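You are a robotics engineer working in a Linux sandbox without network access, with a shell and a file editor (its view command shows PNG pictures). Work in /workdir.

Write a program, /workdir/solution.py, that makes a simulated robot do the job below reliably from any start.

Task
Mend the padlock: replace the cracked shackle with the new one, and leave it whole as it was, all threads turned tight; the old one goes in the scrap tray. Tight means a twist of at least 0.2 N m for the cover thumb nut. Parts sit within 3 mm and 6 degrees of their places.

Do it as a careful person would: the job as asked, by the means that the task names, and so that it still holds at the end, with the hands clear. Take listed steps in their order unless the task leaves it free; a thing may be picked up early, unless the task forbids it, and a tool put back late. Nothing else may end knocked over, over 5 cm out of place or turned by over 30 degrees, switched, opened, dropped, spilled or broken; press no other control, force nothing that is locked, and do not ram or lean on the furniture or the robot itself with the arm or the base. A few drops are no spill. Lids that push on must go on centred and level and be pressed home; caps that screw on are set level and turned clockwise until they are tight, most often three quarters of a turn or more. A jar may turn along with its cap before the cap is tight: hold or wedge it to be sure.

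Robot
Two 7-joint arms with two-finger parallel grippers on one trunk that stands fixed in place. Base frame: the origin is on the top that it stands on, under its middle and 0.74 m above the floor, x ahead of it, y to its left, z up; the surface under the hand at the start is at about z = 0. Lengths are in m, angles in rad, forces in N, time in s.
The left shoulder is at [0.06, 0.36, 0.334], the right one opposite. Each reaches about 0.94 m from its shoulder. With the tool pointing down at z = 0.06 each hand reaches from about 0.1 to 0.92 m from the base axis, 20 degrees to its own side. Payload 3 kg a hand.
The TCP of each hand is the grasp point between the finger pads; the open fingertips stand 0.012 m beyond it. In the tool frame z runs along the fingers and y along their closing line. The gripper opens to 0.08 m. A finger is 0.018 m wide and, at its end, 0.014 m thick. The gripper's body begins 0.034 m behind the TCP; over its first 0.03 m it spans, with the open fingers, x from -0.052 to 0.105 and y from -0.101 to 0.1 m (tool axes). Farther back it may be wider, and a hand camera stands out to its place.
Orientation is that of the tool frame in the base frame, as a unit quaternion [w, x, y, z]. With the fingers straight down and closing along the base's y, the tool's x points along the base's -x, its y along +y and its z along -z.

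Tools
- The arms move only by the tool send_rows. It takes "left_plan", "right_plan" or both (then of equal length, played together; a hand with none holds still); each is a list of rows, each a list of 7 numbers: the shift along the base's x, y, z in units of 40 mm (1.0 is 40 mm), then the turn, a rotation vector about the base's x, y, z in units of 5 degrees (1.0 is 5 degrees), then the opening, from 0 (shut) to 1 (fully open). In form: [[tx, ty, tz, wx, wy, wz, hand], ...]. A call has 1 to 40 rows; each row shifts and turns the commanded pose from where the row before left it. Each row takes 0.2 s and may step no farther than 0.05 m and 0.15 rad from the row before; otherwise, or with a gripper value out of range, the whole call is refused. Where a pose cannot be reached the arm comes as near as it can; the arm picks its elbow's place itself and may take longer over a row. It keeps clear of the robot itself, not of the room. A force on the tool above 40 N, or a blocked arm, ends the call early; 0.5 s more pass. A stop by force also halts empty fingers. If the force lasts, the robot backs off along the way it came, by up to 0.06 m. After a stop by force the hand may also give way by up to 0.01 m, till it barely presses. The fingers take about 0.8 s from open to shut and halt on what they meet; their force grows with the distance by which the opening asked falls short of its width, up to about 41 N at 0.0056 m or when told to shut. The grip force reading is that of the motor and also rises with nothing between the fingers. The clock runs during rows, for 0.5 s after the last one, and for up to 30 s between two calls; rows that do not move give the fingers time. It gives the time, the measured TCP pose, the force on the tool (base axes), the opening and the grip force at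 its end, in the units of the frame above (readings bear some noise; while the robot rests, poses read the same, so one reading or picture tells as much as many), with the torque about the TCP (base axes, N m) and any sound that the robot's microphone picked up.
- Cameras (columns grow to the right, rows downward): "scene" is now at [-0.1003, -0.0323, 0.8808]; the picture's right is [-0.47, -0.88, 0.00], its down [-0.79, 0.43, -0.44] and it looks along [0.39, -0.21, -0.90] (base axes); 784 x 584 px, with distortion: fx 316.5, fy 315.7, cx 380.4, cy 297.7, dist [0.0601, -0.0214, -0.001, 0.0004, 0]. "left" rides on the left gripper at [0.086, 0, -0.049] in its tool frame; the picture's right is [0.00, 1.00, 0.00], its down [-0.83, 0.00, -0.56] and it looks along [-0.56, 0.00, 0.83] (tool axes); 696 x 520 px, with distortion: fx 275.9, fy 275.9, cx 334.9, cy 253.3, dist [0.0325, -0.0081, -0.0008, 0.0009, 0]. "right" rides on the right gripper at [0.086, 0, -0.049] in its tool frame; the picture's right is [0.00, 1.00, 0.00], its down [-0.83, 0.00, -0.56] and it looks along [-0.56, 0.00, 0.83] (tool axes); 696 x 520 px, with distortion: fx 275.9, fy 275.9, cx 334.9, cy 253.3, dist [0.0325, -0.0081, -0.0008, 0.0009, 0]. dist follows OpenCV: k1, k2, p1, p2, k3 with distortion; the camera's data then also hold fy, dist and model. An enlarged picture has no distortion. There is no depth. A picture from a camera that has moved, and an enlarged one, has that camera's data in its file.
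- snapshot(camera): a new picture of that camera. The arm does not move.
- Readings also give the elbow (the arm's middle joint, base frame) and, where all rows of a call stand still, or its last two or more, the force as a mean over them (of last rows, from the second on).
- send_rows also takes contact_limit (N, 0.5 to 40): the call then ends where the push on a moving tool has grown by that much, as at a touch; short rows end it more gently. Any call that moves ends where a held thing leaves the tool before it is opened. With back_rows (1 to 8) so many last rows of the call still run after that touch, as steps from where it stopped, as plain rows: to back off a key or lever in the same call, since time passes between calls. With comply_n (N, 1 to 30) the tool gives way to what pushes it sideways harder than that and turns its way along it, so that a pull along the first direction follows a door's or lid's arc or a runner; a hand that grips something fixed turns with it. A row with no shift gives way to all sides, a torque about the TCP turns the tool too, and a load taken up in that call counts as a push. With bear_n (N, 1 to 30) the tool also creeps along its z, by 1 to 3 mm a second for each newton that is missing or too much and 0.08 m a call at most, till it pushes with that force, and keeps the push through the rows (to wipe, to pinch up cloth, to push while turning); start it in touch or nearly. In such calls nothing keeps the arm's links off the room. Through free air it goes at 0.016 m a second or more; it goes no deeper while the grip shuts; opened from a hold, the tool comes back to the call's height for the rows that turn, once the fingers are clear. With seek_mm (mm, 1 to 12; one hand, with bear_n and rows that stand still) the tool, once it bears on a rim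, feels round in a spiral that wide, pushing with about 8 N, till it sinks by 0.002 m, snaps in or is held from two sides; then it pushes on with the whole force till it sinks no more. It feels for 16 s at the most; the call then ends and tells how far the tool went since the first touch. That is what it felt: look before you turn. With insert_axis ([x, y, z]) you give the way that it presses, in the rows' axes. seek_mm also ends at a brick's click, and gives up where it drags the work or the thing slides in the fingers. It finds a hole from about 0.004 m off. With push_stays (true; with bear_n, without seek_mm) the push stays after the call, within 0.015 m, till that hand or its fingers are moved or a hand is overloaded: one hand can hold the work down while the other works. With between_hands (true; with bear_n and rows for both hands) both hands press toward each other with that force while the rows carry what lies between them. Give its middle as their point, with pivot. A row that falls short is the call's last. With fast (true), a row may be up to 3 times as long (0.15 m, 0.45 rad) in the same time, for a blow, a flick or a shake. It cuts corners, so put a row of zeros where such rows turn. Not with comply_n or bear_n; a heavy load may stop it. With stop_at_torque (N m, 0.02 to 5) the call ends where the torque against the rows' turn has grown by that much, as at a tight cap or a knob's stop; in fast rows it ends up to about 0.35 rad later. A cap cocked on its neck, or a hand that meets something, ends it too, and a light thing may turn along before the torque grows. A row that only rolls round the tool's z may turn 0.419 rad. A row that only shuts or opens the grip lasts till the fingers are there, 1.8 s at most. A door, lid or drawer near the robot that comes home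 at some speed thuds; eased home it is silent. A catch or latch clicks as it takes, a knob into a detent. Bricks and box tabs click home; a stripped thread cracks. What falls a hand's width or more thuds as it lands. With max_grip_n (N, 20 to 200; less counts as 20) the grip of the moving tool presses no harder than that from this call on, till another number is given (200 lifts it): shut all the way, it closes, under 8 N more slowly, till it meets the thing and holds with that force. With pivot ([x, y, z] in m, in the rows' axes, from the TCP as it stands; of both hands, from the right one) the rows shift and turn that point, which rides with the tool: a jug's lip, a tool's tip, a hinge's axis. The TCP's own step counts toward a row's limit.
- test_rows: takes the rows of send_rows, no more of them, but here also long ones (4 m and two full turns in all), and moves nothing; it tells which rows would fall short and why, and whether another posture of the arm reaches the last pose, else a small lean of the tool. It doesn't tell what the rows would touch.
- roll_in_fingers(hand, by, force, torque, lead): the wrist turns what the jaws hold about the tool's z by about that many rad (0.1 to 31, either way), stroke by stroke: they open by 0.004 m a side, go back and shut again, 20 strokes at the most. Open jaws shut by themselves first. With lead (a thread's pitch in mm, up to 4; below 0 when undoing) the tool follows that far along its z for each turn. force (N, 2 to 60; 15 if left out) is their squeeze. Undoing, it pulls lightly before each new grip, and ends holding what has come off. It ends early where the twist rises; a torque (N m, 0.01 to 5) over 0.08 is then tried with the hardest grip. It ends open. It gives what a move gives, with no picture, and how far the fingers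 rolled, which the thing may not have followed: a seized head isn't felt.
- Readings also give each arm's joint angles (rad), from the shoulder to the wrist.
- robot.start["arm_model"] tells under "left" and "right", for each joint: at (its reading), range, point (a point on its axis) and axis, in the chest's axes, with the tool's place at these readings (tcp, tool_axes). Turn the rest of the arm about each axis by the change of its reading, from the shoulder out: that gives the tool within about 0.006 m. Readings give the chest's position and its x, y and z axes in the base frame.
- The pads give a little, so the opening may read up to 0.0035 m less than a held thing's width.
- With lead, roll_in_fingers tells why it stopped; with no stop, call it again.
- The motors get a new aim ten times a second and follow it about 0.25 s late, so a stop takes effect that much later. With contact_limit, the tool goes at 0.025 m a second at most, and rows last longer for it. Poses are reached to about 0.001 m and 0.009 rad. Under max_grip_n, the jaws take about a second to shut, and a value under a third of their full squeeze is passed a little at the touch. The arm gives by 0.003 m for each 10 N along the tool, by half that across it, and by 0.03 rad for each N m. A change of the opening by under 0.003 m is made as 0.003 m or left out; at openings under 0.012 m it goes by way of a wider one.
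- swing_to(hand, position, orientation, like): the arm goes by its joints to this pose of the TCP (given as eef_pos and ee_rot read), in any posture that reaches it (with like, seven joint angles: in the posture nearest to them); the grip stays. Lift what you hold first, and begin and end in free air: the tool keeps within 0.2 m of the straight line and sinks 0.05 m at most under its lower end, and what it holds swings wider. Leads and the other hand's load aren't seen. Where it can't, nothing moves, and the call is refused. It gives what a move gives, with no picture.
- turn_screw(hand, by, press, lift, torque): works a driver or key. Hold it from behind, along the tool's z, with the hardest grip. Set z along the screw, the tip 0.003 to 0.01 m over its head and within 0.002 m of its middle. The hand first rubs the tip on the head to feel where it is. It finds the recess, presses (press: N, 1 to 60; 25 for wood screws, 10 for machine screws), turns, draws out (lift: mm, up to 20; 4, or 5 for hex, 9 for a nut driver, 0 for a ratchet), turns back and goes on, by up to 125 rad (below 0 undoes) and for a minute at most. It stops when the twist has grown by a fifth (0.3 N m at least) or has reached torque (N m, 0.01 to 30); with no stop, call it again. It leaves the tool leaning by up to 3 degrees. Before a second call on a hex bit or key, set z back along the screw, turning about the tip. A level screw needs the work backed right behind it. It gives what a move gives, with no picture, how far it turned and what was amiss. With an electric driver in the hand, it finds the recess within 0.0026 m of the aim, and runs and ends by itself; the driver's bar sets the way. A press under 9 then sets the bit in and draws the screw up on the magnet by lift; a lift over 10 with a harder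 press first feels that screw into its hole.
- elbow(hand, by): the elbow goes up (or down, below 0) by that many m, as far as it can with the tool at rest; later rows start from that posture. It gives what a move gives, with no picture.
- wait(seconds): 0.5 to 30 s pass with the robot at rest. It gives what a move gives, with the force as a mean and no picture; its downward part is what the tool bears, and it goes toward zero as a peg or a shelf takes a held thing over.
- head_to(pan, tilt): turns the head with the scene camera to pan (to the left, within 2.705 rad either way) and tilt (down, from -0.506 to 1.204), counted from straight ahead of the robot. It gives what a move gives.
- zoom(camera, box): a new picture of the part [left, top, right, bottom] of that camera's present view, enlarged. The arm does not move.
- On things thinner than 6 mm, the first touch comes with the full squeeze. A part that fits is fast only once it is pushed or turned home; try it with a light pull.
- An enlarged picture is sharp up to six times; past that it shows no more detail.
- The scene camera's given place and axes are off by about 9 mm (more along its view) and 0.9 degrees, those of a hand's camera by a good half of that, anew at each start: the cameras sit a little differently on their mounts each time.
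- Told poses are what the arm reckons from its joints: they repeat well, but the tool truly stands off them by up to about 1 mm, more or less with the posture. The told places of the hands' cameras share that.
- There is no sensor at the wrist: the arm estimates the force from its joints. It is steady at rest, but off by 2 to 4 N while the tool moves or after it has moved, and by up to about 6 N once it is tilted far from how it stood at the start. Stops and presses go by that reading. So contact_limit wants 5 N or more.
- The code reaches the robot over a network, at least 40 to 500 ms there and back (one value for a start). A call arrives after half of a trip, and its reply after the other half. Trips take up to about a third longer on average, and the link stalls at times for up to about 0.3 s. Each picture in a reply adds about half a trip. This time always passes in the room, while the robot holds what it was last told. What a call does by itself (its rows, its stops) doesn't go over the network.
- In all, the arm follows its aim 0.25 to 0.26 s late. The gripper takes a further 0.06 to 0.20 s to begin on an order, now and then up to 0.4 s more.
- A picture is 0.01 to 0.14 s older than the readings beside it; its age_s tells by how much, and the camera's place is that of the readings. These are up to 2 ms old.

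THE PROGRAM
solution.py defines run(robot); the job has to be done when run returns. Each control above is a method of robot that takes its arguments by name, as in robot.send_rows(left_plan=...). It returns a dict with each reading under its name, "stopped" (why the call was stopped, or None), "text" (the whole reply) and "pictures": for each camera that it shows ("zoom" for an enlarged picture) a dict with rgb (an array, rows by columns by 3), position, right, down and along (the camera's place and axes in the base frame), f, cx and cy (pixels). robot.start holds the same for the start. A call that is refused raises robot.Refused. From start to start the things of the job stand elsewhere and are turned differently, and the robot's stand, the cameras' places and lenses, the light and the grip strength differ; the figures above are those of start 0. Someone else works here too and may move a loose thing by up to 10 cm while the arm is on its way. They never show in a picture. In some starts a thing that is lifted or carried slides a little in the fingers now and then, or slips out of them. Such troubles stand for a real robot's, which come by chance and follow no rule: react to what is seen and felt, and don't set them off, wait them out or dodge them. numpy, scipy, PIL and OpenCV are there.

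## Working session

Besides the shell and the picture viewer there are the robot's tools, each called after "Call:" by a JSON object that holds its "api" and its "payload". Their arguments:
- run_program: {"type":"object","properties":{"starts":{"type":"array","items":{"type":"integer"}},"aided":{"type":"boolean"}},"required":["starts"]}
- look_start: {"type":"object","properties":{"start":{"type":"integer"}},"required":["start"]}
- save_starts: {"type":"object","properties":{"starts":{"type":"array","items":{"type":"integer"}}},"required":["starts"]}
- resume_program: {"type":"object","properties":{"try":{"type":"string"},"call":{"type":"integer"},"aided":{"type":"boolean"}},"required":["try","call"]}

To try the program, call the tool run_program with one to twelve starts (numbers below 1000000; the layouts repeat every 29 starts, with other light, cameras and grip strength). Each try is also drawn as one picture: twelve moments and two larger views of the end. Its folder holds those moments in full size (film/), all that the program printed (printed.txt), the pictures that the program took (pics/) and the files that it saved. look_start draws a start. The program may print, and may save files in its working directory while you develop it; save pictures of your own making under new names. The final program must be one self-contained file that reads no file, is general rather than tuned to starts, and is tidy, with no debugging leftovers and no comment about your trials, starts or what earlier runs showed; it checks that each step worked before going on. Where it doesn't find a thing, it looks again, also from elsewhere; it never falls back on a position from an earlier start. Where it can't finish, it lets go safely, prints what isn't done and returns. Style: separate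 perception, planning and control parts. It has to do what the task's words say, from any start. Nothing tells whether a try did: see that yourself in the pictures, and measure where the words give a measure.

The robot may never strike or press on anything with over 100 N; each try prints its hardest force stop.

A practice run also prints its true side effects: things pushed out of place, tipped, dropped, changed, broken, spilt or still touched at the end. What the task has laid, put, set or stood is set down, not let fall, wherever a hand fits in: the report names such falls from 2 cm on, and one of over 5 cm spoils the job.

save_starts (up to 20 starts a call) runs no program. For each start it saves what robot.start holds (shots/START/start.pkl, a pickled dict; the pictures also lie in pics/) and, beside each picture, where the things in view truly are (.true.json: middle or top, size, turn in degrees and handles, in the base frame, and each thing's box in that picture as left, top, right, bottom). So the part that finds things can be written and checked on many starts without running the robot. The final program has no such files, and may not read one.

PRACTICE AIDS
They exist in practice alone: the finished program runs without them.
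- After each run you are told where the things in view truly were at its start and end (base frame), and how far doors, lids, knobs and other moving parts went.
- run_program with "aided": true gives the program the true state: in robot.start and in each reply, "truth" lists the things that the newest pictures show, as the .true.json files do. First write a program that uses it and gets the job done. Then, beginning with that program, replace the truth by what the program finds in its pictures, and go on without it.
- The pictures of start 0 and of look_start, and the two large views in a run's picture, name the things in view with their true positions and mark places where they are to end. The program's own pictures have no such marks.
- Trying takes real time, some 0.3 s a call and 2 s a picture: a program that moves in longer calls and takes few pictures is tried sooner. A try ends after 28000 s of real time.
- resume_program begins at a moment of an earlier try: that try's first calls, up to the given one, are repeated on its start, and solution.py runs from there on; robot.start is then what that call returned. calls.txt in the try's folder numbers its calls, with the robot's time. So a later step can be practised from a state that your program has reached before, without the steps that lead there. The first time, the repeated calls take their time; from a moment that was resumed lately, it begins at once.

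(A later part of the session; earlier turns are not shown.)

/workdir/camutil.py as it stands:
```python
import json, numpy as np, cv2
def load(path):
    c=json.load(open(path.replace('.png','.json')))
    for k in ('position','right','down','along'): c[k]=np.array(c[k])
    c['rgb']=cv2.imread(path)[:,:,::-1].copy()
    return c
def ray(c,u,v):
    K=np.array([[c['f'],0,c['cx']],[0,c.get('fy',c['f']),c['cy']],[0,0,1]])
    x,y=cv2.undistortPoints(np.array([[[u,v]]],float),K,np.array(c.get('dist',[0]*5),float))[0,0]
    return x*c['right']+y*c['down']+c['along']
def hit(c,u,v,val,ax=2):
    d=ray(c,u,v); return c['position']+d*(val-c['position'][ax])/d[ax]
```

```bash
cd /workdir && ls && wc -l src/* && cat src/00_head.py src/10_geometry.py src/20_perception.py
```

```text
camutil.py
dev.py
lib0.py
m.png
m2.png
m_scene.png
mont.py
pics
runs
shots
showlog.sh
solution.py
src
start0
tab.py
   19 src/00_head.py
   61 src/10_geometry.py
  568 src/20_perception.py
  648 total
"""Mend a padlock: replace its cracked shackle with the new one.

The thumb nut is unscrewed and the cover lifted off, both are laid on the repair board, the old
shackle goes into the scrap tray, the new one into the case, and cover and nut go back on.

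The parts of this file, in order:
  geometry     poses and their arithmetic
  perception   models of the parts, a search for them in pictures and a fit to their edges
  planning     where to grip a part and where to lay it down, clear of everything else
  control      the motions of an arm
  the job      the steps, each checked before the next
"""

from dataclasses import dataclass

import cv2
import numpy as np
from scipy.spatial.transform import Rotation

# ---------------------------------------------------------------------------------------------
# Geometry: poses are 4 x 4 matrices, lengths are in metres, angles in radians
# ---------------------------------------------------------------------------------------------

MM = 0.001
UP = np.array([0.0, 0.0, 1.0])


def pose(position=(0, 0, 0), yaw=0.0, rotation=None):
    T = np.eye(4)
    T[:3, :3] = Rotation.from_rotvec([0, 0, yaw]).as_matrix() if rotation is None else rotation
    T[:3, 3] = position
    return T


def twist(v):
    """The pose of a shift v[:3] and a rotation vector v[3:]."""
    return pose(v[:3], rotation=Rotation.from_rotvec(v[3:]).as_matrix())


def inverse(T):
    return pose(-T[:3, :3].T @ T[:3, 3], rotation=T[:3, :3].T)


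def apply(T, points):
    return np.asarray(points, float) @ T[:3, :3].T + T[:3, 3]


def shifted(T, shift):
    return pose(T[:3, 3] + shift, rotation=T[:3, :3])


def at_height(T, z):
    return shifted(T, (z - T[2, 3]) * UP)


def yaw_of(T):
    return np.arctan2(T[1, 0], T[0, 0])


def tilt_of(T):
    """The angle between the pose's z axis and the vertical, whichever side is up."""
    return np.arccos(min(1.0, abs(T[2, 2])))


def levelled(T):
    return pose(T[:3, 3], yaw_of(T))


def wrapped(angle):
    return (angle + np.pi) % (2 * np.pi) - np.pi


def unit(v):
    return v / np.maximum(np.linalg.norm(v, axis=-1, keepdims=True), 1e-12)


def gap_between(A, B):
    """The distance and the angle between two poses."""
    turn = Rotation.from_matrix(A[:3, :3].T @ B[:3, :3]).magnitude()
    return np.linalg.norm(A[:3, 3] - B[:3, 3]), turn
# ---------------------------------------------------------------------------------------------
# Perception: pictures
# ---------------------------------------------------------------------------------------------


class View:
    """A picture and its camera. `told` is the camera's pose as the robot reports it."""

    def __init__(self, picture, correction=None):
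        axes = np.stack([picture["right"], picture["down"], picture["along"]], axis=1)
        self.told = pose(picture["position"], rotation=Rotation.from_matrix(axes).as_matrix())
        self.camera = self.told if correction is None else self.told @ correction
        self.focal = np.array([picture["f"], picture.get("fy", picture["f"])], float)
        self.centre = np.array([picture["cx"], picture["cy"]], float)
        self.distortion = np.array(picture.get("dist", np.zeros(5)), float)
        self.rgb = cv2.GaussianBlur(np.asarray(picture["rgb"], np.float32), (0, 0), 0.9)
        self.size = np.array(self.rgb.shape[1::-1])

    def project(self, points, camera=None):
        q = apply(inverse(self.camera if camera is None else camera), points)
        depth = np.maximum(q[..., 2], 1e-3)
        x, y = np.clip(q[..., 0] / depth, -2, 2), np.clip(q[..., 1] / depth, -2, 2)
        k1, k2, p1, p2, k3 = self.distortion
        r2 = x * x + y * y
        near = np.minimum(r2, 3.0)
        radial = 1 + near * (k1 + near * (k2 + near * k3))
        u = x * radial + 2 * p1 * x * y + p2 * (r2 + 2 * x * x)
        v = y * radial + 2 * p2 * x * y + p1 * (r2 + 2 * y * y)
        return np.stack([u, v], axis=-1) * self.focal + self.centre

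    def shows(self, pixels, margin=2):
        return np.all((pixels >= margin) & (pixels <= self.size - 1 - margin), axis=-1)

    def pixels_per_metre(self, point):
        return self.focal[0] / max(apply(inverse(self.camera), point)[2], 0.02)

    def colours_at(self, points):
        return sample(self.rgb, self.project(points)[None])[0]


def sample(image, pixels):
    pixels = pixels.astype(np.float32)
    return cv2.remap(image, pixels[..., 0], pixels[..., 1], cv2.INTER_LINEAR,
                     borderMode=cv2.BORDER_REPLICATE)


class TopView:
    """A picture redrawn from above on the plane at height z; rows follow x, columns y."""

    def __init__(self, view, low, high, z, step=MM):
        self.low, self.z, self.step = np.array(low[:2], float), z, step
        x, y = np.meshgrid(np.arange(low[0], high[0], step), np.arange(low[1], high[1], step),
                           indexing="ij")
        pixels = view.project(np.stack([x, y, np.full_like(x, z)], axis=-1))
        blur = 0.4 * step * view.pixels_per_metre([x.mean(), y.mean(), z])
        self.rgb = sample(cv2.GaussianBlur(view.rgb, (0, 0), max(blur, 0.3)), pixels)
        self.seen = view.shows(pixels)

    def point(self, row, column):
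        return np.array([*(self.low + self.step * np.array([row, column])), self.z])

    def matches(self, feature, marks, yaws, count):
        """The best places of a pattern, as (score, pose). `marks` pairs points with weights."""
        feature = np.where(self.seen, feature, 0).astype(np.float32)
        points = np.concatenate([p for p, _ in marks])
        weights = np.concatenate([np.full(len(p), w / len(p)) for p, w in marks])
        half = int(np.linalg.norm(points[:, :2], axis=1).max() / self.step) + 2
        best = np.full(feature.shape, -np.inf, np.float32)
        best_yaw = np.zeros(feature.shape)
        for yaw in yaws:
            cells = np.rint(apply(pose(yaw=yaw), points)[:, :2] / self.step).astype(int) + half
            kernel = np.zeros((2 * half + 1, 2 * half + 1), np.float32)
            np.add.at(kernel, tuple(cells.T), weights)
            score = cv2.filter2D(feature, -1, kernel, borderType=cv2.BORDER_CONSTANT)
            best_yaw[score > best] = yaw
            best = np.maximum(best, score)
        found = []
        for _ in range(count):
            row, column = np.unravel_index(np.argmax(best), best.shape)
            found.append((float(best[row, column]),
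                          pose(self.point(row, column), best_yaw[row, column])))
            cv2.circle(best, (int(column), int(row)), int(12 * MM / self.step), -1e9, -1)
        return found


def ramp(value, low, high):
    """0 at `low`, 1 at `high`, linear between them."""
    return np.clip((value - low) / (high - low), 0, 1)


def brightness(rgb):
    return np.log(rgb.mean(axis=-1) + 25)


def colour_ratios(rgb):
    """Green over red and blue over green."""
    red, green, blue = np.moveaxis(rgb + 4, -1, 0)
    return green / red, blue / green


def brassiness(rgb):
    """Yellow, or the white of brass that mirrors a lamp."""
    green, blue = colour_ratios(rgb)
    yellow = ramp(green, 0.60, 0.70) * ramp(blue, 0.68, 0.52) * ramp(rgb[..., 0], 35, 60)
    return np.maximum(yellow, ramp(rgb[..., :2].min(axis=-1), 205, 235))


def redness(rgb):
    green, blue = colour_ratios(rgb)
    return ramp(green, 0.60, 0.45) * ramp(blue, 0.55, 0.70)


def greyness(rgb):
    return ramp((rgb[..., 2] + 4) / (rgb[..., 0] + 4), 0.45, 0.62)


def disc(diameter):
    width = int(np.clip(2 * (diameter // 2) + 1, 3, 41))
    return cv2.getStructuringElement(cv2.MORPH_ELLIPSE, (width, width))


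# ---------------------------------------------------------------------------------------------
# Perception: models of the parts
#
# In a part's frame x points to the shackle's bow, y to the long leg and z up, as in the whole
# lock. The origin is the middle of the top face, or for a shackle the centre of its bow.
# ---------------------------------------------------------------------------------------------


@dataclass
class Edges:
    """Points on a part's edges, the way along the edge and the way to its brighter side."""

    points: np.ndarray
    along: np.ndarray
    bright: np.ndarray
    signed: np.ndarray    # False where either side may be the brighter one
    telling: np.ndarray   # True on the edges by which the part is recognised

    @staticmethod
    def of(points, along, bright, signed=True, telling=True):
        n = len(points)
        return Edges(points, np.broadcast_to(along, (n, 3)), np.broadcast_to(bright, (n, 3)),
                     np.full(n, signed), np.full(n, telling))

    @staticmethod
    def joined(parts):
        return Edges(*(np.concatenate(column) for column in zip(*(vars(p).values() for p in parts))))

    def where(self, keep):
        return Edges(*(column[keep] for column in vars(self).values()))


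def line(start, end, spacing=MM):
    start, end = np.array(start, float), np.array(end, float)
    n = max(1, round(np.linalg.norm(end - start) / spacing))
    return start + (end - start) * ((np.arange(n) + 0.5) / n)[:, None]


def arc(centre, radius, start=0.0, end=2 * np.pi, spacing=MM):
    """Points on a level arc, and their outward directions."""
    n = max(3, round(radius * (end - start) / spacing))
    angles = start + (end - start) * (np.arange(n) + 0.5) / n
    outward = np.stack([np.cos(angles), np.sin(angles), np.zeros(n)], axis=1)
    return np.array(centre) + radius * outward, outward


def rounded_rectangle(half_x, half_y, radius, spacing=1.5 * MM):
    """Points on the outline of a level rounded rectangle, and their outward directions."""
    points, outward = [], []
    for quarter in range(4):
        turn = pose(yaw=quarter * np.pi / 2)
        a, b = (half_x, half_y) if quarter % 2 == 0 else (half_y, half_x)
        side = line((a, radius - b, 0), (a, b - radius, 0), spacing)
        corner, radial = arc((a - radius, b - radius, 0), radius, 0, np.pi / 2, spacing)
        points.append(apply(turn, np.concatenate([side, corner])))
        outward.append(apply(turn, np.concatenate([np.tile([1, 0, 0], (len(side), 1)), radial])))
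    return np.concatenate(points), np.concatenate(outward)


def grid(low, high, spacing, z=0.0):
    """Points that fill a level rectangle, its border included."""
    axes = [np.linspace(a, b, int(np.ceil((b - a) / spacing)) + 1) for a, b in zip(low, high)]
    x, y = np.meshgrid(*axes)
    return np.stack([x.ravel(), y.ravel(), np.full(x.size, z)], axis=1)


def dark_slab_outline(half_x, half_y, radius, thickness, eye):
    """A dark slab's silhouette: the top rim on the far sides, the bottom rim on the near ones."""
    points, outward = rounded_rectangle(half_x, half_y, radius)
    near = np.sum((eye - points) * outward, axis=1) > 0
    points = points - thickness * near[:, None] * UP
    return Edges.of(points, np.cross(UP, outward), outward, telling=False), near


def bright_stroke(start, end, width, spacing=0.8 * MM):
    points = line(start, end, spacing)
    along = unit(np.subtract(end, start))
    sides = (np.cross(UP, along), -np.cross(UP, along))
    return Edges.joined([Edges.of(points + side * width / 2, along, -side) for side in sides])


class Part:
    """What the search and the fit need to know of a part."""

    name = ""
    rest_height = 0.0     # of the origin over the surface that the part lies on
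    size = 0.0            # the radius of a sphere round `middle` that holds the part
    middle = np.zeros(3)
    yaws = np.radians(np.arange(-180, 180, 5))
    edge_step = 0.12      # the least step in shade that counts as an edge
    tolerance = 0.6 * MM  # how far an edge may lie from the model's
    least_support = 0.5   # the share of telling edges that has to be seen
    reaches = np.array([4, 4, 3, 2, 1.5, 1, 0.7, 0.7]) * MM  # how far each round of a fit looks

    def shade(self, rgb, scale, colour=None):
        """The picture in which edges are looked for; `scale` is in pixels per metre."""
        return brightness(rgb)

    def face_colour(self, view, T):
        return None

    def variants(self, T):
        """The poses that a place found from above may stand for."""
        return [T]


class Nut(Part):
    name = "thumb nut"
    radius, face_radius, hole_radius, height = 13 * MM, 12 * MM, 3.7 * MM, 13 * MM
    rest_height = height
    size = 17 * MM
    middle = np.array([0, 0, -height / 2])
    yaws = [0.0]
    least_support = 0.6

    def edges(self, eye):
        rim, outward = arc((0, 0, 0), self.face_radius, spacing=0.8 * MM)
        hole, radial = arc((0, 0, 0), self.hole_radius, spacing=0.8 * MM)
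        return Edges.joined([Edges.of(rim, np.cross(UP, outward), -outward),
                             Edges.of(hole, np.cross(UP, radial), radial, telling=False)])

    def face_colour(self, view, T):
        return np.median(view.colours_at(apply(T, arc((0, 0, 0), 8 * MM)[0])), axis=0)

    def shade(self, rgb, scale, colour=None):
        unlike = np.linalg.norm(rgb - colour, axis=-1) / (np.linalg.norm(colour) + 20)
        return -0.5 * np.tanh(unlike / 0.2)

    def pattern(self, top):
        face = np.concatenate([arc((0, 0, 0), r * MM)[0] for r in (6, 8, 10.5)])
        return brassiness(top.rgb), [(face, 1), (arc((0, 0, 0), 16 * MM)[0], -0.6),
                                     (arc((0, 0, 0), 1.5 * MM)[0], -0.2)]

    def body(self):
        ring = np.concatenate([arc((0, 0, 0), r * MM, spacing=3 * MM)[0] for r in (4, 9, 13)])
        return np.concatenate([ring, ring - self.height * UP])


class Cover(Part):
    name = "cover"
    half_x, half_y, corner, thickness = 28 * MM, 38 * MM, 7 * MM, 8 * MM
    rest_height = thickness
    size = 47 * MM
    middle = np.array([0, 0, -thickness / 2])
    # The straight strokes of the raised lettering: from (x, y), to (x, y) and width, in mm.
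    strokes = [(5.2, 25.3, 13.7, 25.3, 1.8), (13.15, 24.2, 13.15, 21.5, 1.5),
               (9.85, 24.2, 9.85, 21.6, 1.5), (5.2, 19.5, 13.7, 19.5, 1.8),
               (13.15, 18.4, 13.15, 15.4, 1.5), (9.85, 18.4, 9.85, 15.6, 1.5),
               (5.75, 18.4, 5.75, 15.3, 1.5), (5.2, 13.3, 13.7, 13.3, 1.8),
               (5.2, 6.2, 11.5, 6.2, 1.7), (7.4, -0.55, 13.7, -0.55, 1.7),
               (11.6, 4.4, 7.3, 1.3, 1.7), (6.7, -3.3, 13.7, -3.3, 1.8),
               (5.75, -4.4, 5.75, -8.0, 1.5), (5.2, -19.4, 13.7, -19.4, 1.8),
               (10.6, -21.6, 13.4, -24.2, 1.7), (8.5, -21.7, 5.6, -24.7, 1.8)]
    relief = 0.5 * MM

    def __init__(self):
        parts = [bright_stroke((a * MM, b * MM, self.relief), (c * MM, d * MM, self.relief), w * MM)
                 for a, b, c, d, w in self.strokes]
        for radius, side in ((4.6 * MM, -1), (2.85 * MM, 1)):
            ring, outward = arc((9.45 * MM, -12.8 * MM, self.relief), radius)
            parts.append(Edges.of(ring, np.cross(UP, outward), side * outward))
        self.lettering = Edges.joined(parts)

    def edges(self, eye):
        outline, _ = dark_slab_outline(self.half_x, self.half_y, self.corner, self.thickness, eye)
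        return Edges.joined([self.lettering, outline])

    def pattern(self, top):
        light = brightness(top.rgb)
        light = light - np.median(light[top.seen])
        inside = np.concatenate([grid((-24 * MM, -33 * MM), (1 * MM, 33 * MM), 2 * MM),
                                 grid((17 * MM, -33 * MM), (24 * MM, 33 * MM), 2 * MM)])
        rim, _ = rounded_rectangle(self.half_x - 2 * MM, self.half_y - 2 * MM, self.corner)
        around, _ = rounded_rectangle(self.half_x + 4 * MM, self.half_y + 4 * MM, self.corner)
        letters = self.lettering.points + 0.9 * MM * self.lettering.bright
        return ramp(light, -0.1, -0.7), [(inside, 0.7), (rim, 0.6), (around, -0.7), (letters, -0.3)]

    def variants(self, T):
        return [T, T @ pose(yaw=np.pi)]

    def body(self):
        top = grid((-self.half_x, -self.half_y), (self.half_x, self.half_y), 4 * MM)
        return np.concatenate([top, top - self.thickness * UP])


class Case(Part):
    name = "case"
    half_x, half_y, corner, thickness = 27 * MM, 37 * MM, 6 * MM, 16 * MM
    rest_height = thickness
    size = 47 * MM
    stud = np.array([-11 * MM, 0, 17 * MM])
    pin = np.array([20.3 * MM, 0, 7 * MM])

    def edges(self, eye):
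        outline, near = dark_slab_outline(self.half_x, self.half_y, self.corner, 0, eye)
        x, y = outline.points[:, 0], np.abs(outline.points[:, 1])
        groove = (x > 0) & (y > 14 * MM) & (y < 30 * MM)
        bar = [bright_stroke((8.5 * MM, -15 * MM, 0), (8.5 * MM, 15 * MM, 0), 9 * MM),
               bright_stroke((4.6 * MM, 0, 0), (12.4 * MM, 0, 0), 32.5 * MM, 0.5 * MM)]
        return Edges.joined(bar + [outline.where(~near & ~groove)])

    def shade(self, rgb, scale, colour=None):
        return brightness(rgb) + 0.5 * brassiness(rgb)

    def body(self):
        top = grid((-self.half_x, -self.half_y), (self.half_x, self.half_y), 4 * MM)
        posts = [arc(self.stud, 3 * MM)[0], arc(self.pin, 2.5 * MM)[0]]
        return np.concatenate([top, *posts])


class Shackle(Part):
    """A U of round wire."""

    bow, wire, long_leg, short_leg = 22 * MM, 5 * MM, 62.5 * MM, 48.5 * MM
    rest_height = wire
    size = 52 * MM
    middle = np.array([-17 * MM, 0, 0])
    reaches = np.array([7, 6, 5, 4, 3, 2, 1.5, 1, 1]) * MM

    def __init__(self):
        bow, radial = arc((0, 0, 0), self.bow, -np.pi / 2, np.pi / 2, 1.5 * MM)
        long = line((-self.long_leg, self.bow, 0), (0, self.bow, 0), 1.5 * MM)
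        short = line((-self.short_leg, -self.bow, 0), (0, -self.bow, 0), 1.5 * MM)
        self.axis = np.concatenate([bow, long, short])
        self.outward = np.concatenate([radial, np.tile([0, 1, 0], (len(long), 1)),
                                       np.tile([0, -1, 0], (len(short), 1))])
        self.ends = np.array([[-self.long_leg, self.bow, 0], [-self.short_leg, -self.bow, 0]])

    def visible_angle(self, side, facing, reach):
        """How far round from the line of sight the wire stands out from its background."""
        return np.full(len(side), np.pi / 2)

    def edges(self, eye):
        along = np.cross(UP, self.outward)
        sight = unit(eye - self.axis)
        across = sight - along * np.sum(sight * along, axis=1, keepdims=True)
        facing = unit(across)
        parts = []
        for side in (np.cross(along, facing), np.cross(facing, along)):
            angle = self.visible_angle(side, facing, np.linalg.norm(across, axis=1))[:, None]
            normal = np.cos(angle) * facing + np.sin(angle) * side
            parts.append(Edges.of(self.axis + self.wire * normal, along, -side))
        for end in self.ends:
            lean = np.arctan2(eye[1] - end[1], eye[2] - end[2])
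            angles = lean / 2 + np.linspace(-0.55, 0.55, 15)
            normal = np.stack([np.zeros(15), np.sin(angles), np.cos(angles)], axis=1)
            parts.append(Edges.of(end + self.wire * normal, np.cross([1, 0, 0], normal), [1, 0, 0]))
        return Edges.joined(parts)

    def pattern(self, top):
        shade = self.shade(top.rgb, 1 / top.step)
        ridge = ramp(cv2.morphologyEx(shade, cv2.MORPH_TOPHAT, disc(16 * MM / top.step)), 0.05, 0.45)
        beside = np.concatenate([self.axis + s * 9 * MM * self.outward for s in (1, -1)])
        beyond = np.concatenate([line(e - [4 * MM, 0, 0], e - [12 * MM, 0, 0]) for e in self.ends])
        return ridge, [(self.axis, 1), (beside, -0.7), (beyond, -0.2)]

    def body(self):
        offsets = (self.outward, -self.outward, UP, -UP)
        return np.concatenate([self.axis + self.wire * offset for offset in offsets])


class NewShackle(Shackle):
    """Polished wire shows as a bright band where it mirrors what is above the horizon."""

    name = "new shackle"
    horizon = -0.08       # the sine of the lowest mirrored ray that is still bright
    tolerance = 0.8 * MM
    least_support = 0.6

    def visible_angle(self, side, facing, reach):
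        lean = np.arctan2(side[:, 2], facing[:, 2])
        return np.clip((lean + np.arccos(np.clip(self.horizon / reach, -1, 1))) / 2, 0, np.pi / 2)

    def shade(self, rgb, scale, colour=None):
        return np.log(cv2.morphologyEx(rgb[..., 2], cv2.MORPH_CLOSE, disc(5 * MM * scale)) + 40)


class OldShackle(Shackle):
    """Rusty wire shows by its spots."""

    name = "cracked shackle"
    tolerance = 1.6 * MM
    edge_step = 0.03
    least_support = 0.5

    def shade(self, rgb, scale, colour=None):
        blue, spot = np.log(rgb[..., 2] + 15), disc(5 * MM * scale)
        spots = (cv2.morphologyEx(blue, cv2.MORPH_CLOSE, spot)
                 - cv2.morphologyEx(blue, cv2.MORPH_OPEN, spot))
        spots = cv2.morphologyEx(ramp(spots, 0.08, 0.35), cv2.MORPH_CLOSE, spot)
        return 0.6 * cv2.GaussianBlur(spots, (0, 0), max(0.5, 0.6 * MM * scale))


NUT, COVER, CASE, NEW_SHACKLE, OLD_SHACKLE = Nut(), Cover(), Case(), NewShackle(), OldShackle()

# Where the parts sit in the whole lock, in the frame of its case.
SEAT = {
    COVER: pose((0, 0, COVER.thickness)),
    NUT: pose((CASE.stud[0], 0, COVER.thickness + NUT.height)),
    NEW_SHACKLE: pose((41.2 * MM, 0, -6 * MM)),
    OLD_SHACKLE: pose((41.2 * MM, 0, -6 * MM)),
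}

BOARD_TOP = 11 * MM
BOARD_HALF = np.array([0.10, 0.24])
CASE_ON_BOARD = pose((-22 * MM, 0, CASE.rest_height))


# ---------------------------------------------------------------------------------------------
# Perception: fitting models to the edges in pictures
# ---------------------------------------------------------------------------------------------

# How far a fit may move a part: along its x, y and z, and about these axes.
FREE = np.array([0.02, 0.02, 0.02, 0.3, 0.3, 0.3])
LYING = np.array([0.02, 0.02, 1e-5, 1e-4, 1e-4, 0.3])


@dataclass
class Match:
    """Edge points of one part in one view, with the picture's edges that belong to them."""

    edges: Edges
    pixels: np.ndarray
    normals: np.ndarray
    weights: np.ndarray
    scale: float          # pixels per metre


def match_edges(view, camera, part, T, shade, reach):
    """Look across each of the part's edges, `reach` far, for the likeliest edge of the picture."""
    edges = part.edges(apply(inverse(T), camera[:3, 3]))
    pixels = view.project(apply(T, edges.points), camera)
    keep = view.shows(pixels, 4)
    edges, pixels = edges.where(keep), pixels[keep]
    scale = view.pixels_per_metre(T[:3, 3])
    if len(pixels) == 0:
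        return Match(edges, pixels, pixels, np.zeros(0), scale)
    along = unit(view.project(apply(T, edges.points + 0.2 * MM * edges.along), camera) - pixels)
    bright = view.project(apply(T, edges.points + 0.2 * MM * edges.bright), camera) - pixels
    normals = along[:, ::-1] * [1, -1]
    normals *= np.where(np.sum(normals * bright, axis=1) < 0, -1, 1)[:, None]

    radius = max(2, int(round(max(reach, 1.2 * part.tolerance) * scale)))
    offsets = np.arange(-radius - 3, radius + 4)
    across = pixels[:, None] + offsets[None, :, None] * normals[:, None]
    profile = np.mean([sample(shade, across + s * along[:, None]) for s in (-1.5, 0, 1.5)], axis=0)
    steps = 0.75 * (profile[:, 4:] - profile[:, :-4] + profile[:, 3:-1] - profile[:, 1:-3])
    steps = np.where(edges.signed[:, None], steps, np.abs(steps))
    before, here, after = steps[:, :-2], steps[:, 1:-1], steps[:, 2:]
    offsets = offsets[3:-3]
    merit = np.where((here >= before) & (here > after) & (here > part.edge_step), here, 0)
    best = np.argmax(np.sqrt(merit) * np.exp(-0.7 * (offsets / radius) ** 2), axis=1)
    pick = np.arange(len(best)), best
    curve = np.minimum(before[pick] - 2 * here[pick] + after[pick], -1e-6)
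    offset = offsets[best] + np.clip(0.5 * (before[pick] - after[pick]) / curve, -0.5, 0.5)
    weights = np.minimum(merit[pick] / (2.5 * part.edge_step), 1)
    return Match(edges, pixels + offset[:, None] * normals, normals, weights, scale)


def misfit(view, camera, T, match):
    """How far each edge point lies from its edge in the picture, in metres."""
    pixels = view.project(apply(T, match.edges.points), camera)
    return np.sum((pixels - match.pixels) * match.normals, axis=1) / match.scale


def adjust(sightings, scene, spread, reaches):
    """Fit parameters to pictures, and tell which share of each sighting's edges was found.

    `sightings` pairs views with parts; `scene(x)` gives for each the pose of the camera and that
    of the part; `spread` is how far each parameter is expected to lie from zero.
    """
    x = np.zeros(len(spread))
    for stage, reach in enumerate(reaches):
        poses = scene(x)
        if stage in (0, len(reaches) // 2):
            shades = [part.shade(view.rgb, view.pixels_per_metre(T[:3, 3]), part.face_colour(view, T))
                      for (view, part), (_, T) in zip(sightings, poses)]
        matches = [match_edges(view, camera, part, T, shade, reach)
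                   for (view, part), (camera, T), shade in zip(sightings, poses, shades)]
        weights = np.concatenate([m.weights for m in matches])
        softness = np.concatenate([np.full(len(m.weights), max(0.35 * reach, 0.7 / m.scale))
                                   for m in matches])

        def errors(v):
            return np.concatenate([misfit(view, camera, T, m) for (view, _), (camera, T), m
                                   in zip(sightings, scene(v), matches)])

        error = errors(x)
        slope = np.stack([(errors(x + 1e-5 * e) - error) / 1e-5 for e in np.eye(len(x))], axis=1)
        step = np.zeros(len(x))
        for _ in range(5):
            trust = weights / (1 + ((error + slope @ step) / softness) ** 2) ** 2 / (3 * softness) ** 2
            normal = slope.T @ (trust[:, None] * slope) + np.diag(spread ** -2.0)
            step = -np.linalg.solve(normal, slope.T @ (trust * error) + x / spread ** 2)
        x = x + step
    support = []
    for (view, part), (camera, T), m in zip(sightings, scene(x), matches):
        close = np.abs(misfit(view, camera, T, m)) < max(part.tolerance, 1.2 / m.scale)
        found = (close & (m.weights > 0))[m.edges.telling]
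        support.append(found.mean() if len(found) > 30 else 0.0)
    return x, support


@dataclass
class Fit:
    pose: np.ndarray
    support: float


def fit_part(views, part, guess, spread=FREE):
    """The pose of one part that fits its edges in these views."""
    pivot = pose(part.middle)

    def placed(x):
        return guess @ pivot @ twist(x) @ inverse(pivot)

    x, support = adjust([(view, part) for view in views],
                        lambda x: [(view.camera, placed(x)) for view in views], spread, part.reaches)
    return Fit(placed(x), float(np.mean(support)))


def search_part(view, part, low, high, surface=BOARD_TOP, count=3, yaws=None):
    """Places in a region where the picture looks like the part lying on a surface."""
    border = part.size + 10 * MM
    top = TopView(view, np.array(low[:2]) - border, np.array(high[:2]) + border,
                  surface + part.rest_height)
    if top.seen.mean() < 0.05:
        return []
    feature, marks = part.pattern(top)
    return top.matches(feature, marks, part.yaws if yaws is None else yaws, count)


def calibrate(views, nut, cover):
    """Find how a hand's camera really sits, from views of the whole lock from several sides.

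    Returns the camera's correction, the poses of nut and cover, and the support of the fit.
    """
    def parts(x):
        return shifted(nut, [*x[6:8], 0]), cover @ pose([*x[8:10], 0], x[10])

    def scene(x):
        return [(view.camera @ twist(x[:6]), T) for view in views for T in parts(x)]

    spread = np.array([0.005] * 3 + [0.01] * 3 + [0.01] * 4 + [0.05])
    x, support = adjust([(view, part) for view in views for part in (NUT, COVER)], scene, spread,
                        Part.reaches[3:])
    return twist(x[:6]), *parts(x), support
```

```bash
cd /workdir && cat dev.py && cat lib0.py && cat /tmp/t1.py && cat showlog.sh
```

```text
import glob, json, numpy as np, cv2
src=''.join(open(f).read()+'\n\n' for f in sorted(glob.glob('/workdir/src/[0-3]*.py')))
exec(compile(src,'src','exec'))
from camutil import load
def V(f,corr=None): return View(load(f),corr)
def draw(view,items,gamma=0.7):
    im=(255*(np.clip(view.rgb,0,255)/255)**gamma).astype(np.uint8)[:,:,::-1].copy()
    for part,T in items:
        m=match_edges(view,view.camera,part,T,part.shade(view.rgb,view.pixels_per_metre(T[:3,3]),part.face_colour(view,T)),0.7*MM)
        if len(m.weights)==0: continue
        e=misfit(view,view.camera,T,m); px=view.project(apply(T,m.edges.points))
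        for p,w,r in zip(px,m.weights,e):
            cv2.circle(im,tuple(np.rint(p*8).astype(int)),10,(0,255,0) if w>0 and abs(r)<max(part.tolerance,1.2/m.scale) else (0,0,255),-1,cv2.LINE_AA,3)
    return im
def sheet(ims,cols=3,w=600,out='/workdir/m.png'):
    h=int(w*0.75); ims=[cv2.resize(i,(w,h),interpolation=cv2.INTER_AREA) for i in ims]
    while len(ims)%cols: ims.append(np.zeros_like(ims[0]))
    cv2.imwrite(out,np.vstack([np.hstack(ims[i:i+cols]) for i in range(0,len(ims),cols)]))
def ps(T):
    return '%s yaw %.1f tilt %.1f'%((T[:3,3]*1000).round(2),np.degrees(yaw_of(T)),np.degrees(tilt_of(T)))
import numpy as np
from scipy.spatial.transform import Rotation as Rot
DOWN = np.diag([-1.,1.,-1.])
def yawR(deg): return Rot.from_euler('z',deg,degrees=True).as_matrix()@DOWN
def quatR(q): return Rot.from_quat([q[1],q[2],q[3],q[0]]).as_matrix()
class Arm:
    def __init__(s,robot,side):
        s.r=robot; s.side=side; s.upd(robot.start); s.g=min(1,robot.start[side+'_finger_gap']/0.08)
    def upd(s,r):
        s.last=r; s.p=np.array(r[s.side+'_eef_pos']); s.R=quatR(r[s.side+'_ee_rot'])
    def rows(s,p,R=None,g=None,step=0.04,astep=0.14,p0=None,R0=None,turn=None):
        p0=s.p if p0 is None else p0; R0=s.R if R0 is None else R0
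        R=R0 if R is None else R; g=s.g if g is None else g
        d=np.array(p)-p0; w=Rot.from_matrix(R@R0.T).as_rotvec() if turn is None else np.array([0,0,np.radians(turn)])
        n=int(max(1,np.ceil(np.linalg.norm(d)/step),np.ceil(np.linalg.norm(w)/astep)))
        return [[*(d/n/0.04).tolist(),*(np.degrees(w)/n/5).tolist(),g]]*n
    def send(s,rows,**k):
        r=s.r.send_rows(**{s.side+'_plan':rows},**k); s.g=rows[-1][6]
        return s.show(r)
    def show(s,r):
        s.upd(r)
        print(s.side,'t',r['time'],'p',s.p,'rv',np.degrees(Rot.from_matrix(s.R@DOWN.T).as_rotvec()).round(1),'F',r[s.side+'_wrist_force'],'M',r[s.side+'_moment'],'gap',r[s.side+'_finger_gap'],r[s.side+'_gripper_force'],'q',r[s.side+'_joint angles'],r['stopped'], [l for l in r['text'].split('head pan')[1].split('\n')[1:] if 'so far' not in l])
        return r
    def go(s,p,R=None,g=None,step=0.04,turn=None,**k): return s.send(s.rows(p,R,g,step,turn=turn),**k)
    def test(s,rows): return s.r.test_rows(**{s.side+'_plan':rows})

def zoom_at(robot,A,pt,half):
    c=robot.start['pictures'].get(A.side) if 'pictures' in robot.start else None
    loc=A.R.T@(np.array(pt)-A.p)-np.array([0.086,0,-0.049])
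    z=loc@np.array([-0.562,0,0.827]); u=335+276*loc[1]/z; v=253+276*(loc@np.array([-0.827,0,-0.562]))/z
    h=276*half/z
    box=[int(max(0,u-h*4/3)),int(max(0,v-h)),int(min(696,u+h*4/3)),int(min(520,v+h))]
    return robot.zoom(camera=A.side,box=box)
def tr(r,*names):
    for t in r.get('truth',[]):
        if t['name'] in names: print('   TRUTH',t['name'],t.get('centre'),t.get('size'),t.get('yaw'),t.get('tilt'),t.get('foot_top_z'))

import builtins
_LOG=open('log.txt','w')
def print(*a):
    builtins.print(*a,file=_LOG,flush=True)
import sys; sys.path.insert(0,'/workdir')
from dev import *
from scipy.optimize import least_squares
import pickle,time
sets={'1L':[f'/workdir/runs/007_start1/pics/{n}_zoom.png' for n in ('011','015','020','029')]}
for s in (2,16,17,19,21,26): sets[s]=sorted(glob.glob(f'/workdir/runs/011_start{s}/pics/*_zoom.png'))[2:6]
out={};ims=[]
for k,files in sets.items():
    t0=time.time()
    views=[V(f) for f in files]; cents=[]
    for v in views:
        sc,T=search_part(v,NUT,(0.12,-0.06),(0.18,0),0.035,1)[0]
        f=fit_part([v],NUT,T,np.array([.02,.02,.01,1e-3,1e-3,1e-4]))
        cents.append(f.pose[:3,3]); print('   ',round(sc,2),ps(f.pose),round(f.support,2))
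    def res(x): return np.concatenate([(apply(v.told@twist(x[:6])@inverse(v.told),c)-[*x[6:],0.048])/0.0007 for v,c in zip(views,cents)]+[x[:3]/0.005,x[3:6]/0.01])
    x=least_squares(res,[0]*6+[0.147,-0.03],x_scale=0.001).x
    C=twist(x[:6]); views=[V(f,C) for f in files]; nut=pose([*x[6:],0.048])
    D,nut,cover,sup=calibrate(views,nut,nut@inverse(SEAT[NUT])@SEAT[COVER])
    C=C@D; out[k]=C
    print(k,(C[:3,3]*1000).round(2),np.degrees(Rotation.from_matrix(C[:3,:3]).as_rotvec()).round(2),'nut',ps(nut),'cover',ps(cover),np.round(sup,2),round(time.time()-t0,1))
    views=[V(f,C) for f in files]
    for v in views:
        a=fit_part([v],NUT,nut,np.array([.02,.02,.01,1e-3,1e-3,1e-4]),REACHES[3:]); b=fit_part([v],COVER,cover,FREE,REACHES[3:])
        print('      res',((a.pose-nut)[:3,3]*1000).round(2),((b.pose-cover)[:3,3]*1000).round(2),np.degrees([yaw_of(b.pose),tilt_of(b.pose)]).round(2))
    if k in('1L',2,21): ims+=[draw(v,[(NUT,nut),(COVER,cover)]) for v in views[:3]]
pickle.dump(out,open('/tmp/cal.pkl','wb')); sheet(ims)
#!/bin/bash
sed -e 's/ q \[[^]]*\]//' -e 's/; the commanded.*//' -e 's/\[0.026, 0.026, 0.013\]//' -e 's/padlock //' $1/log.txt | cut -c1-${2:-200}
```

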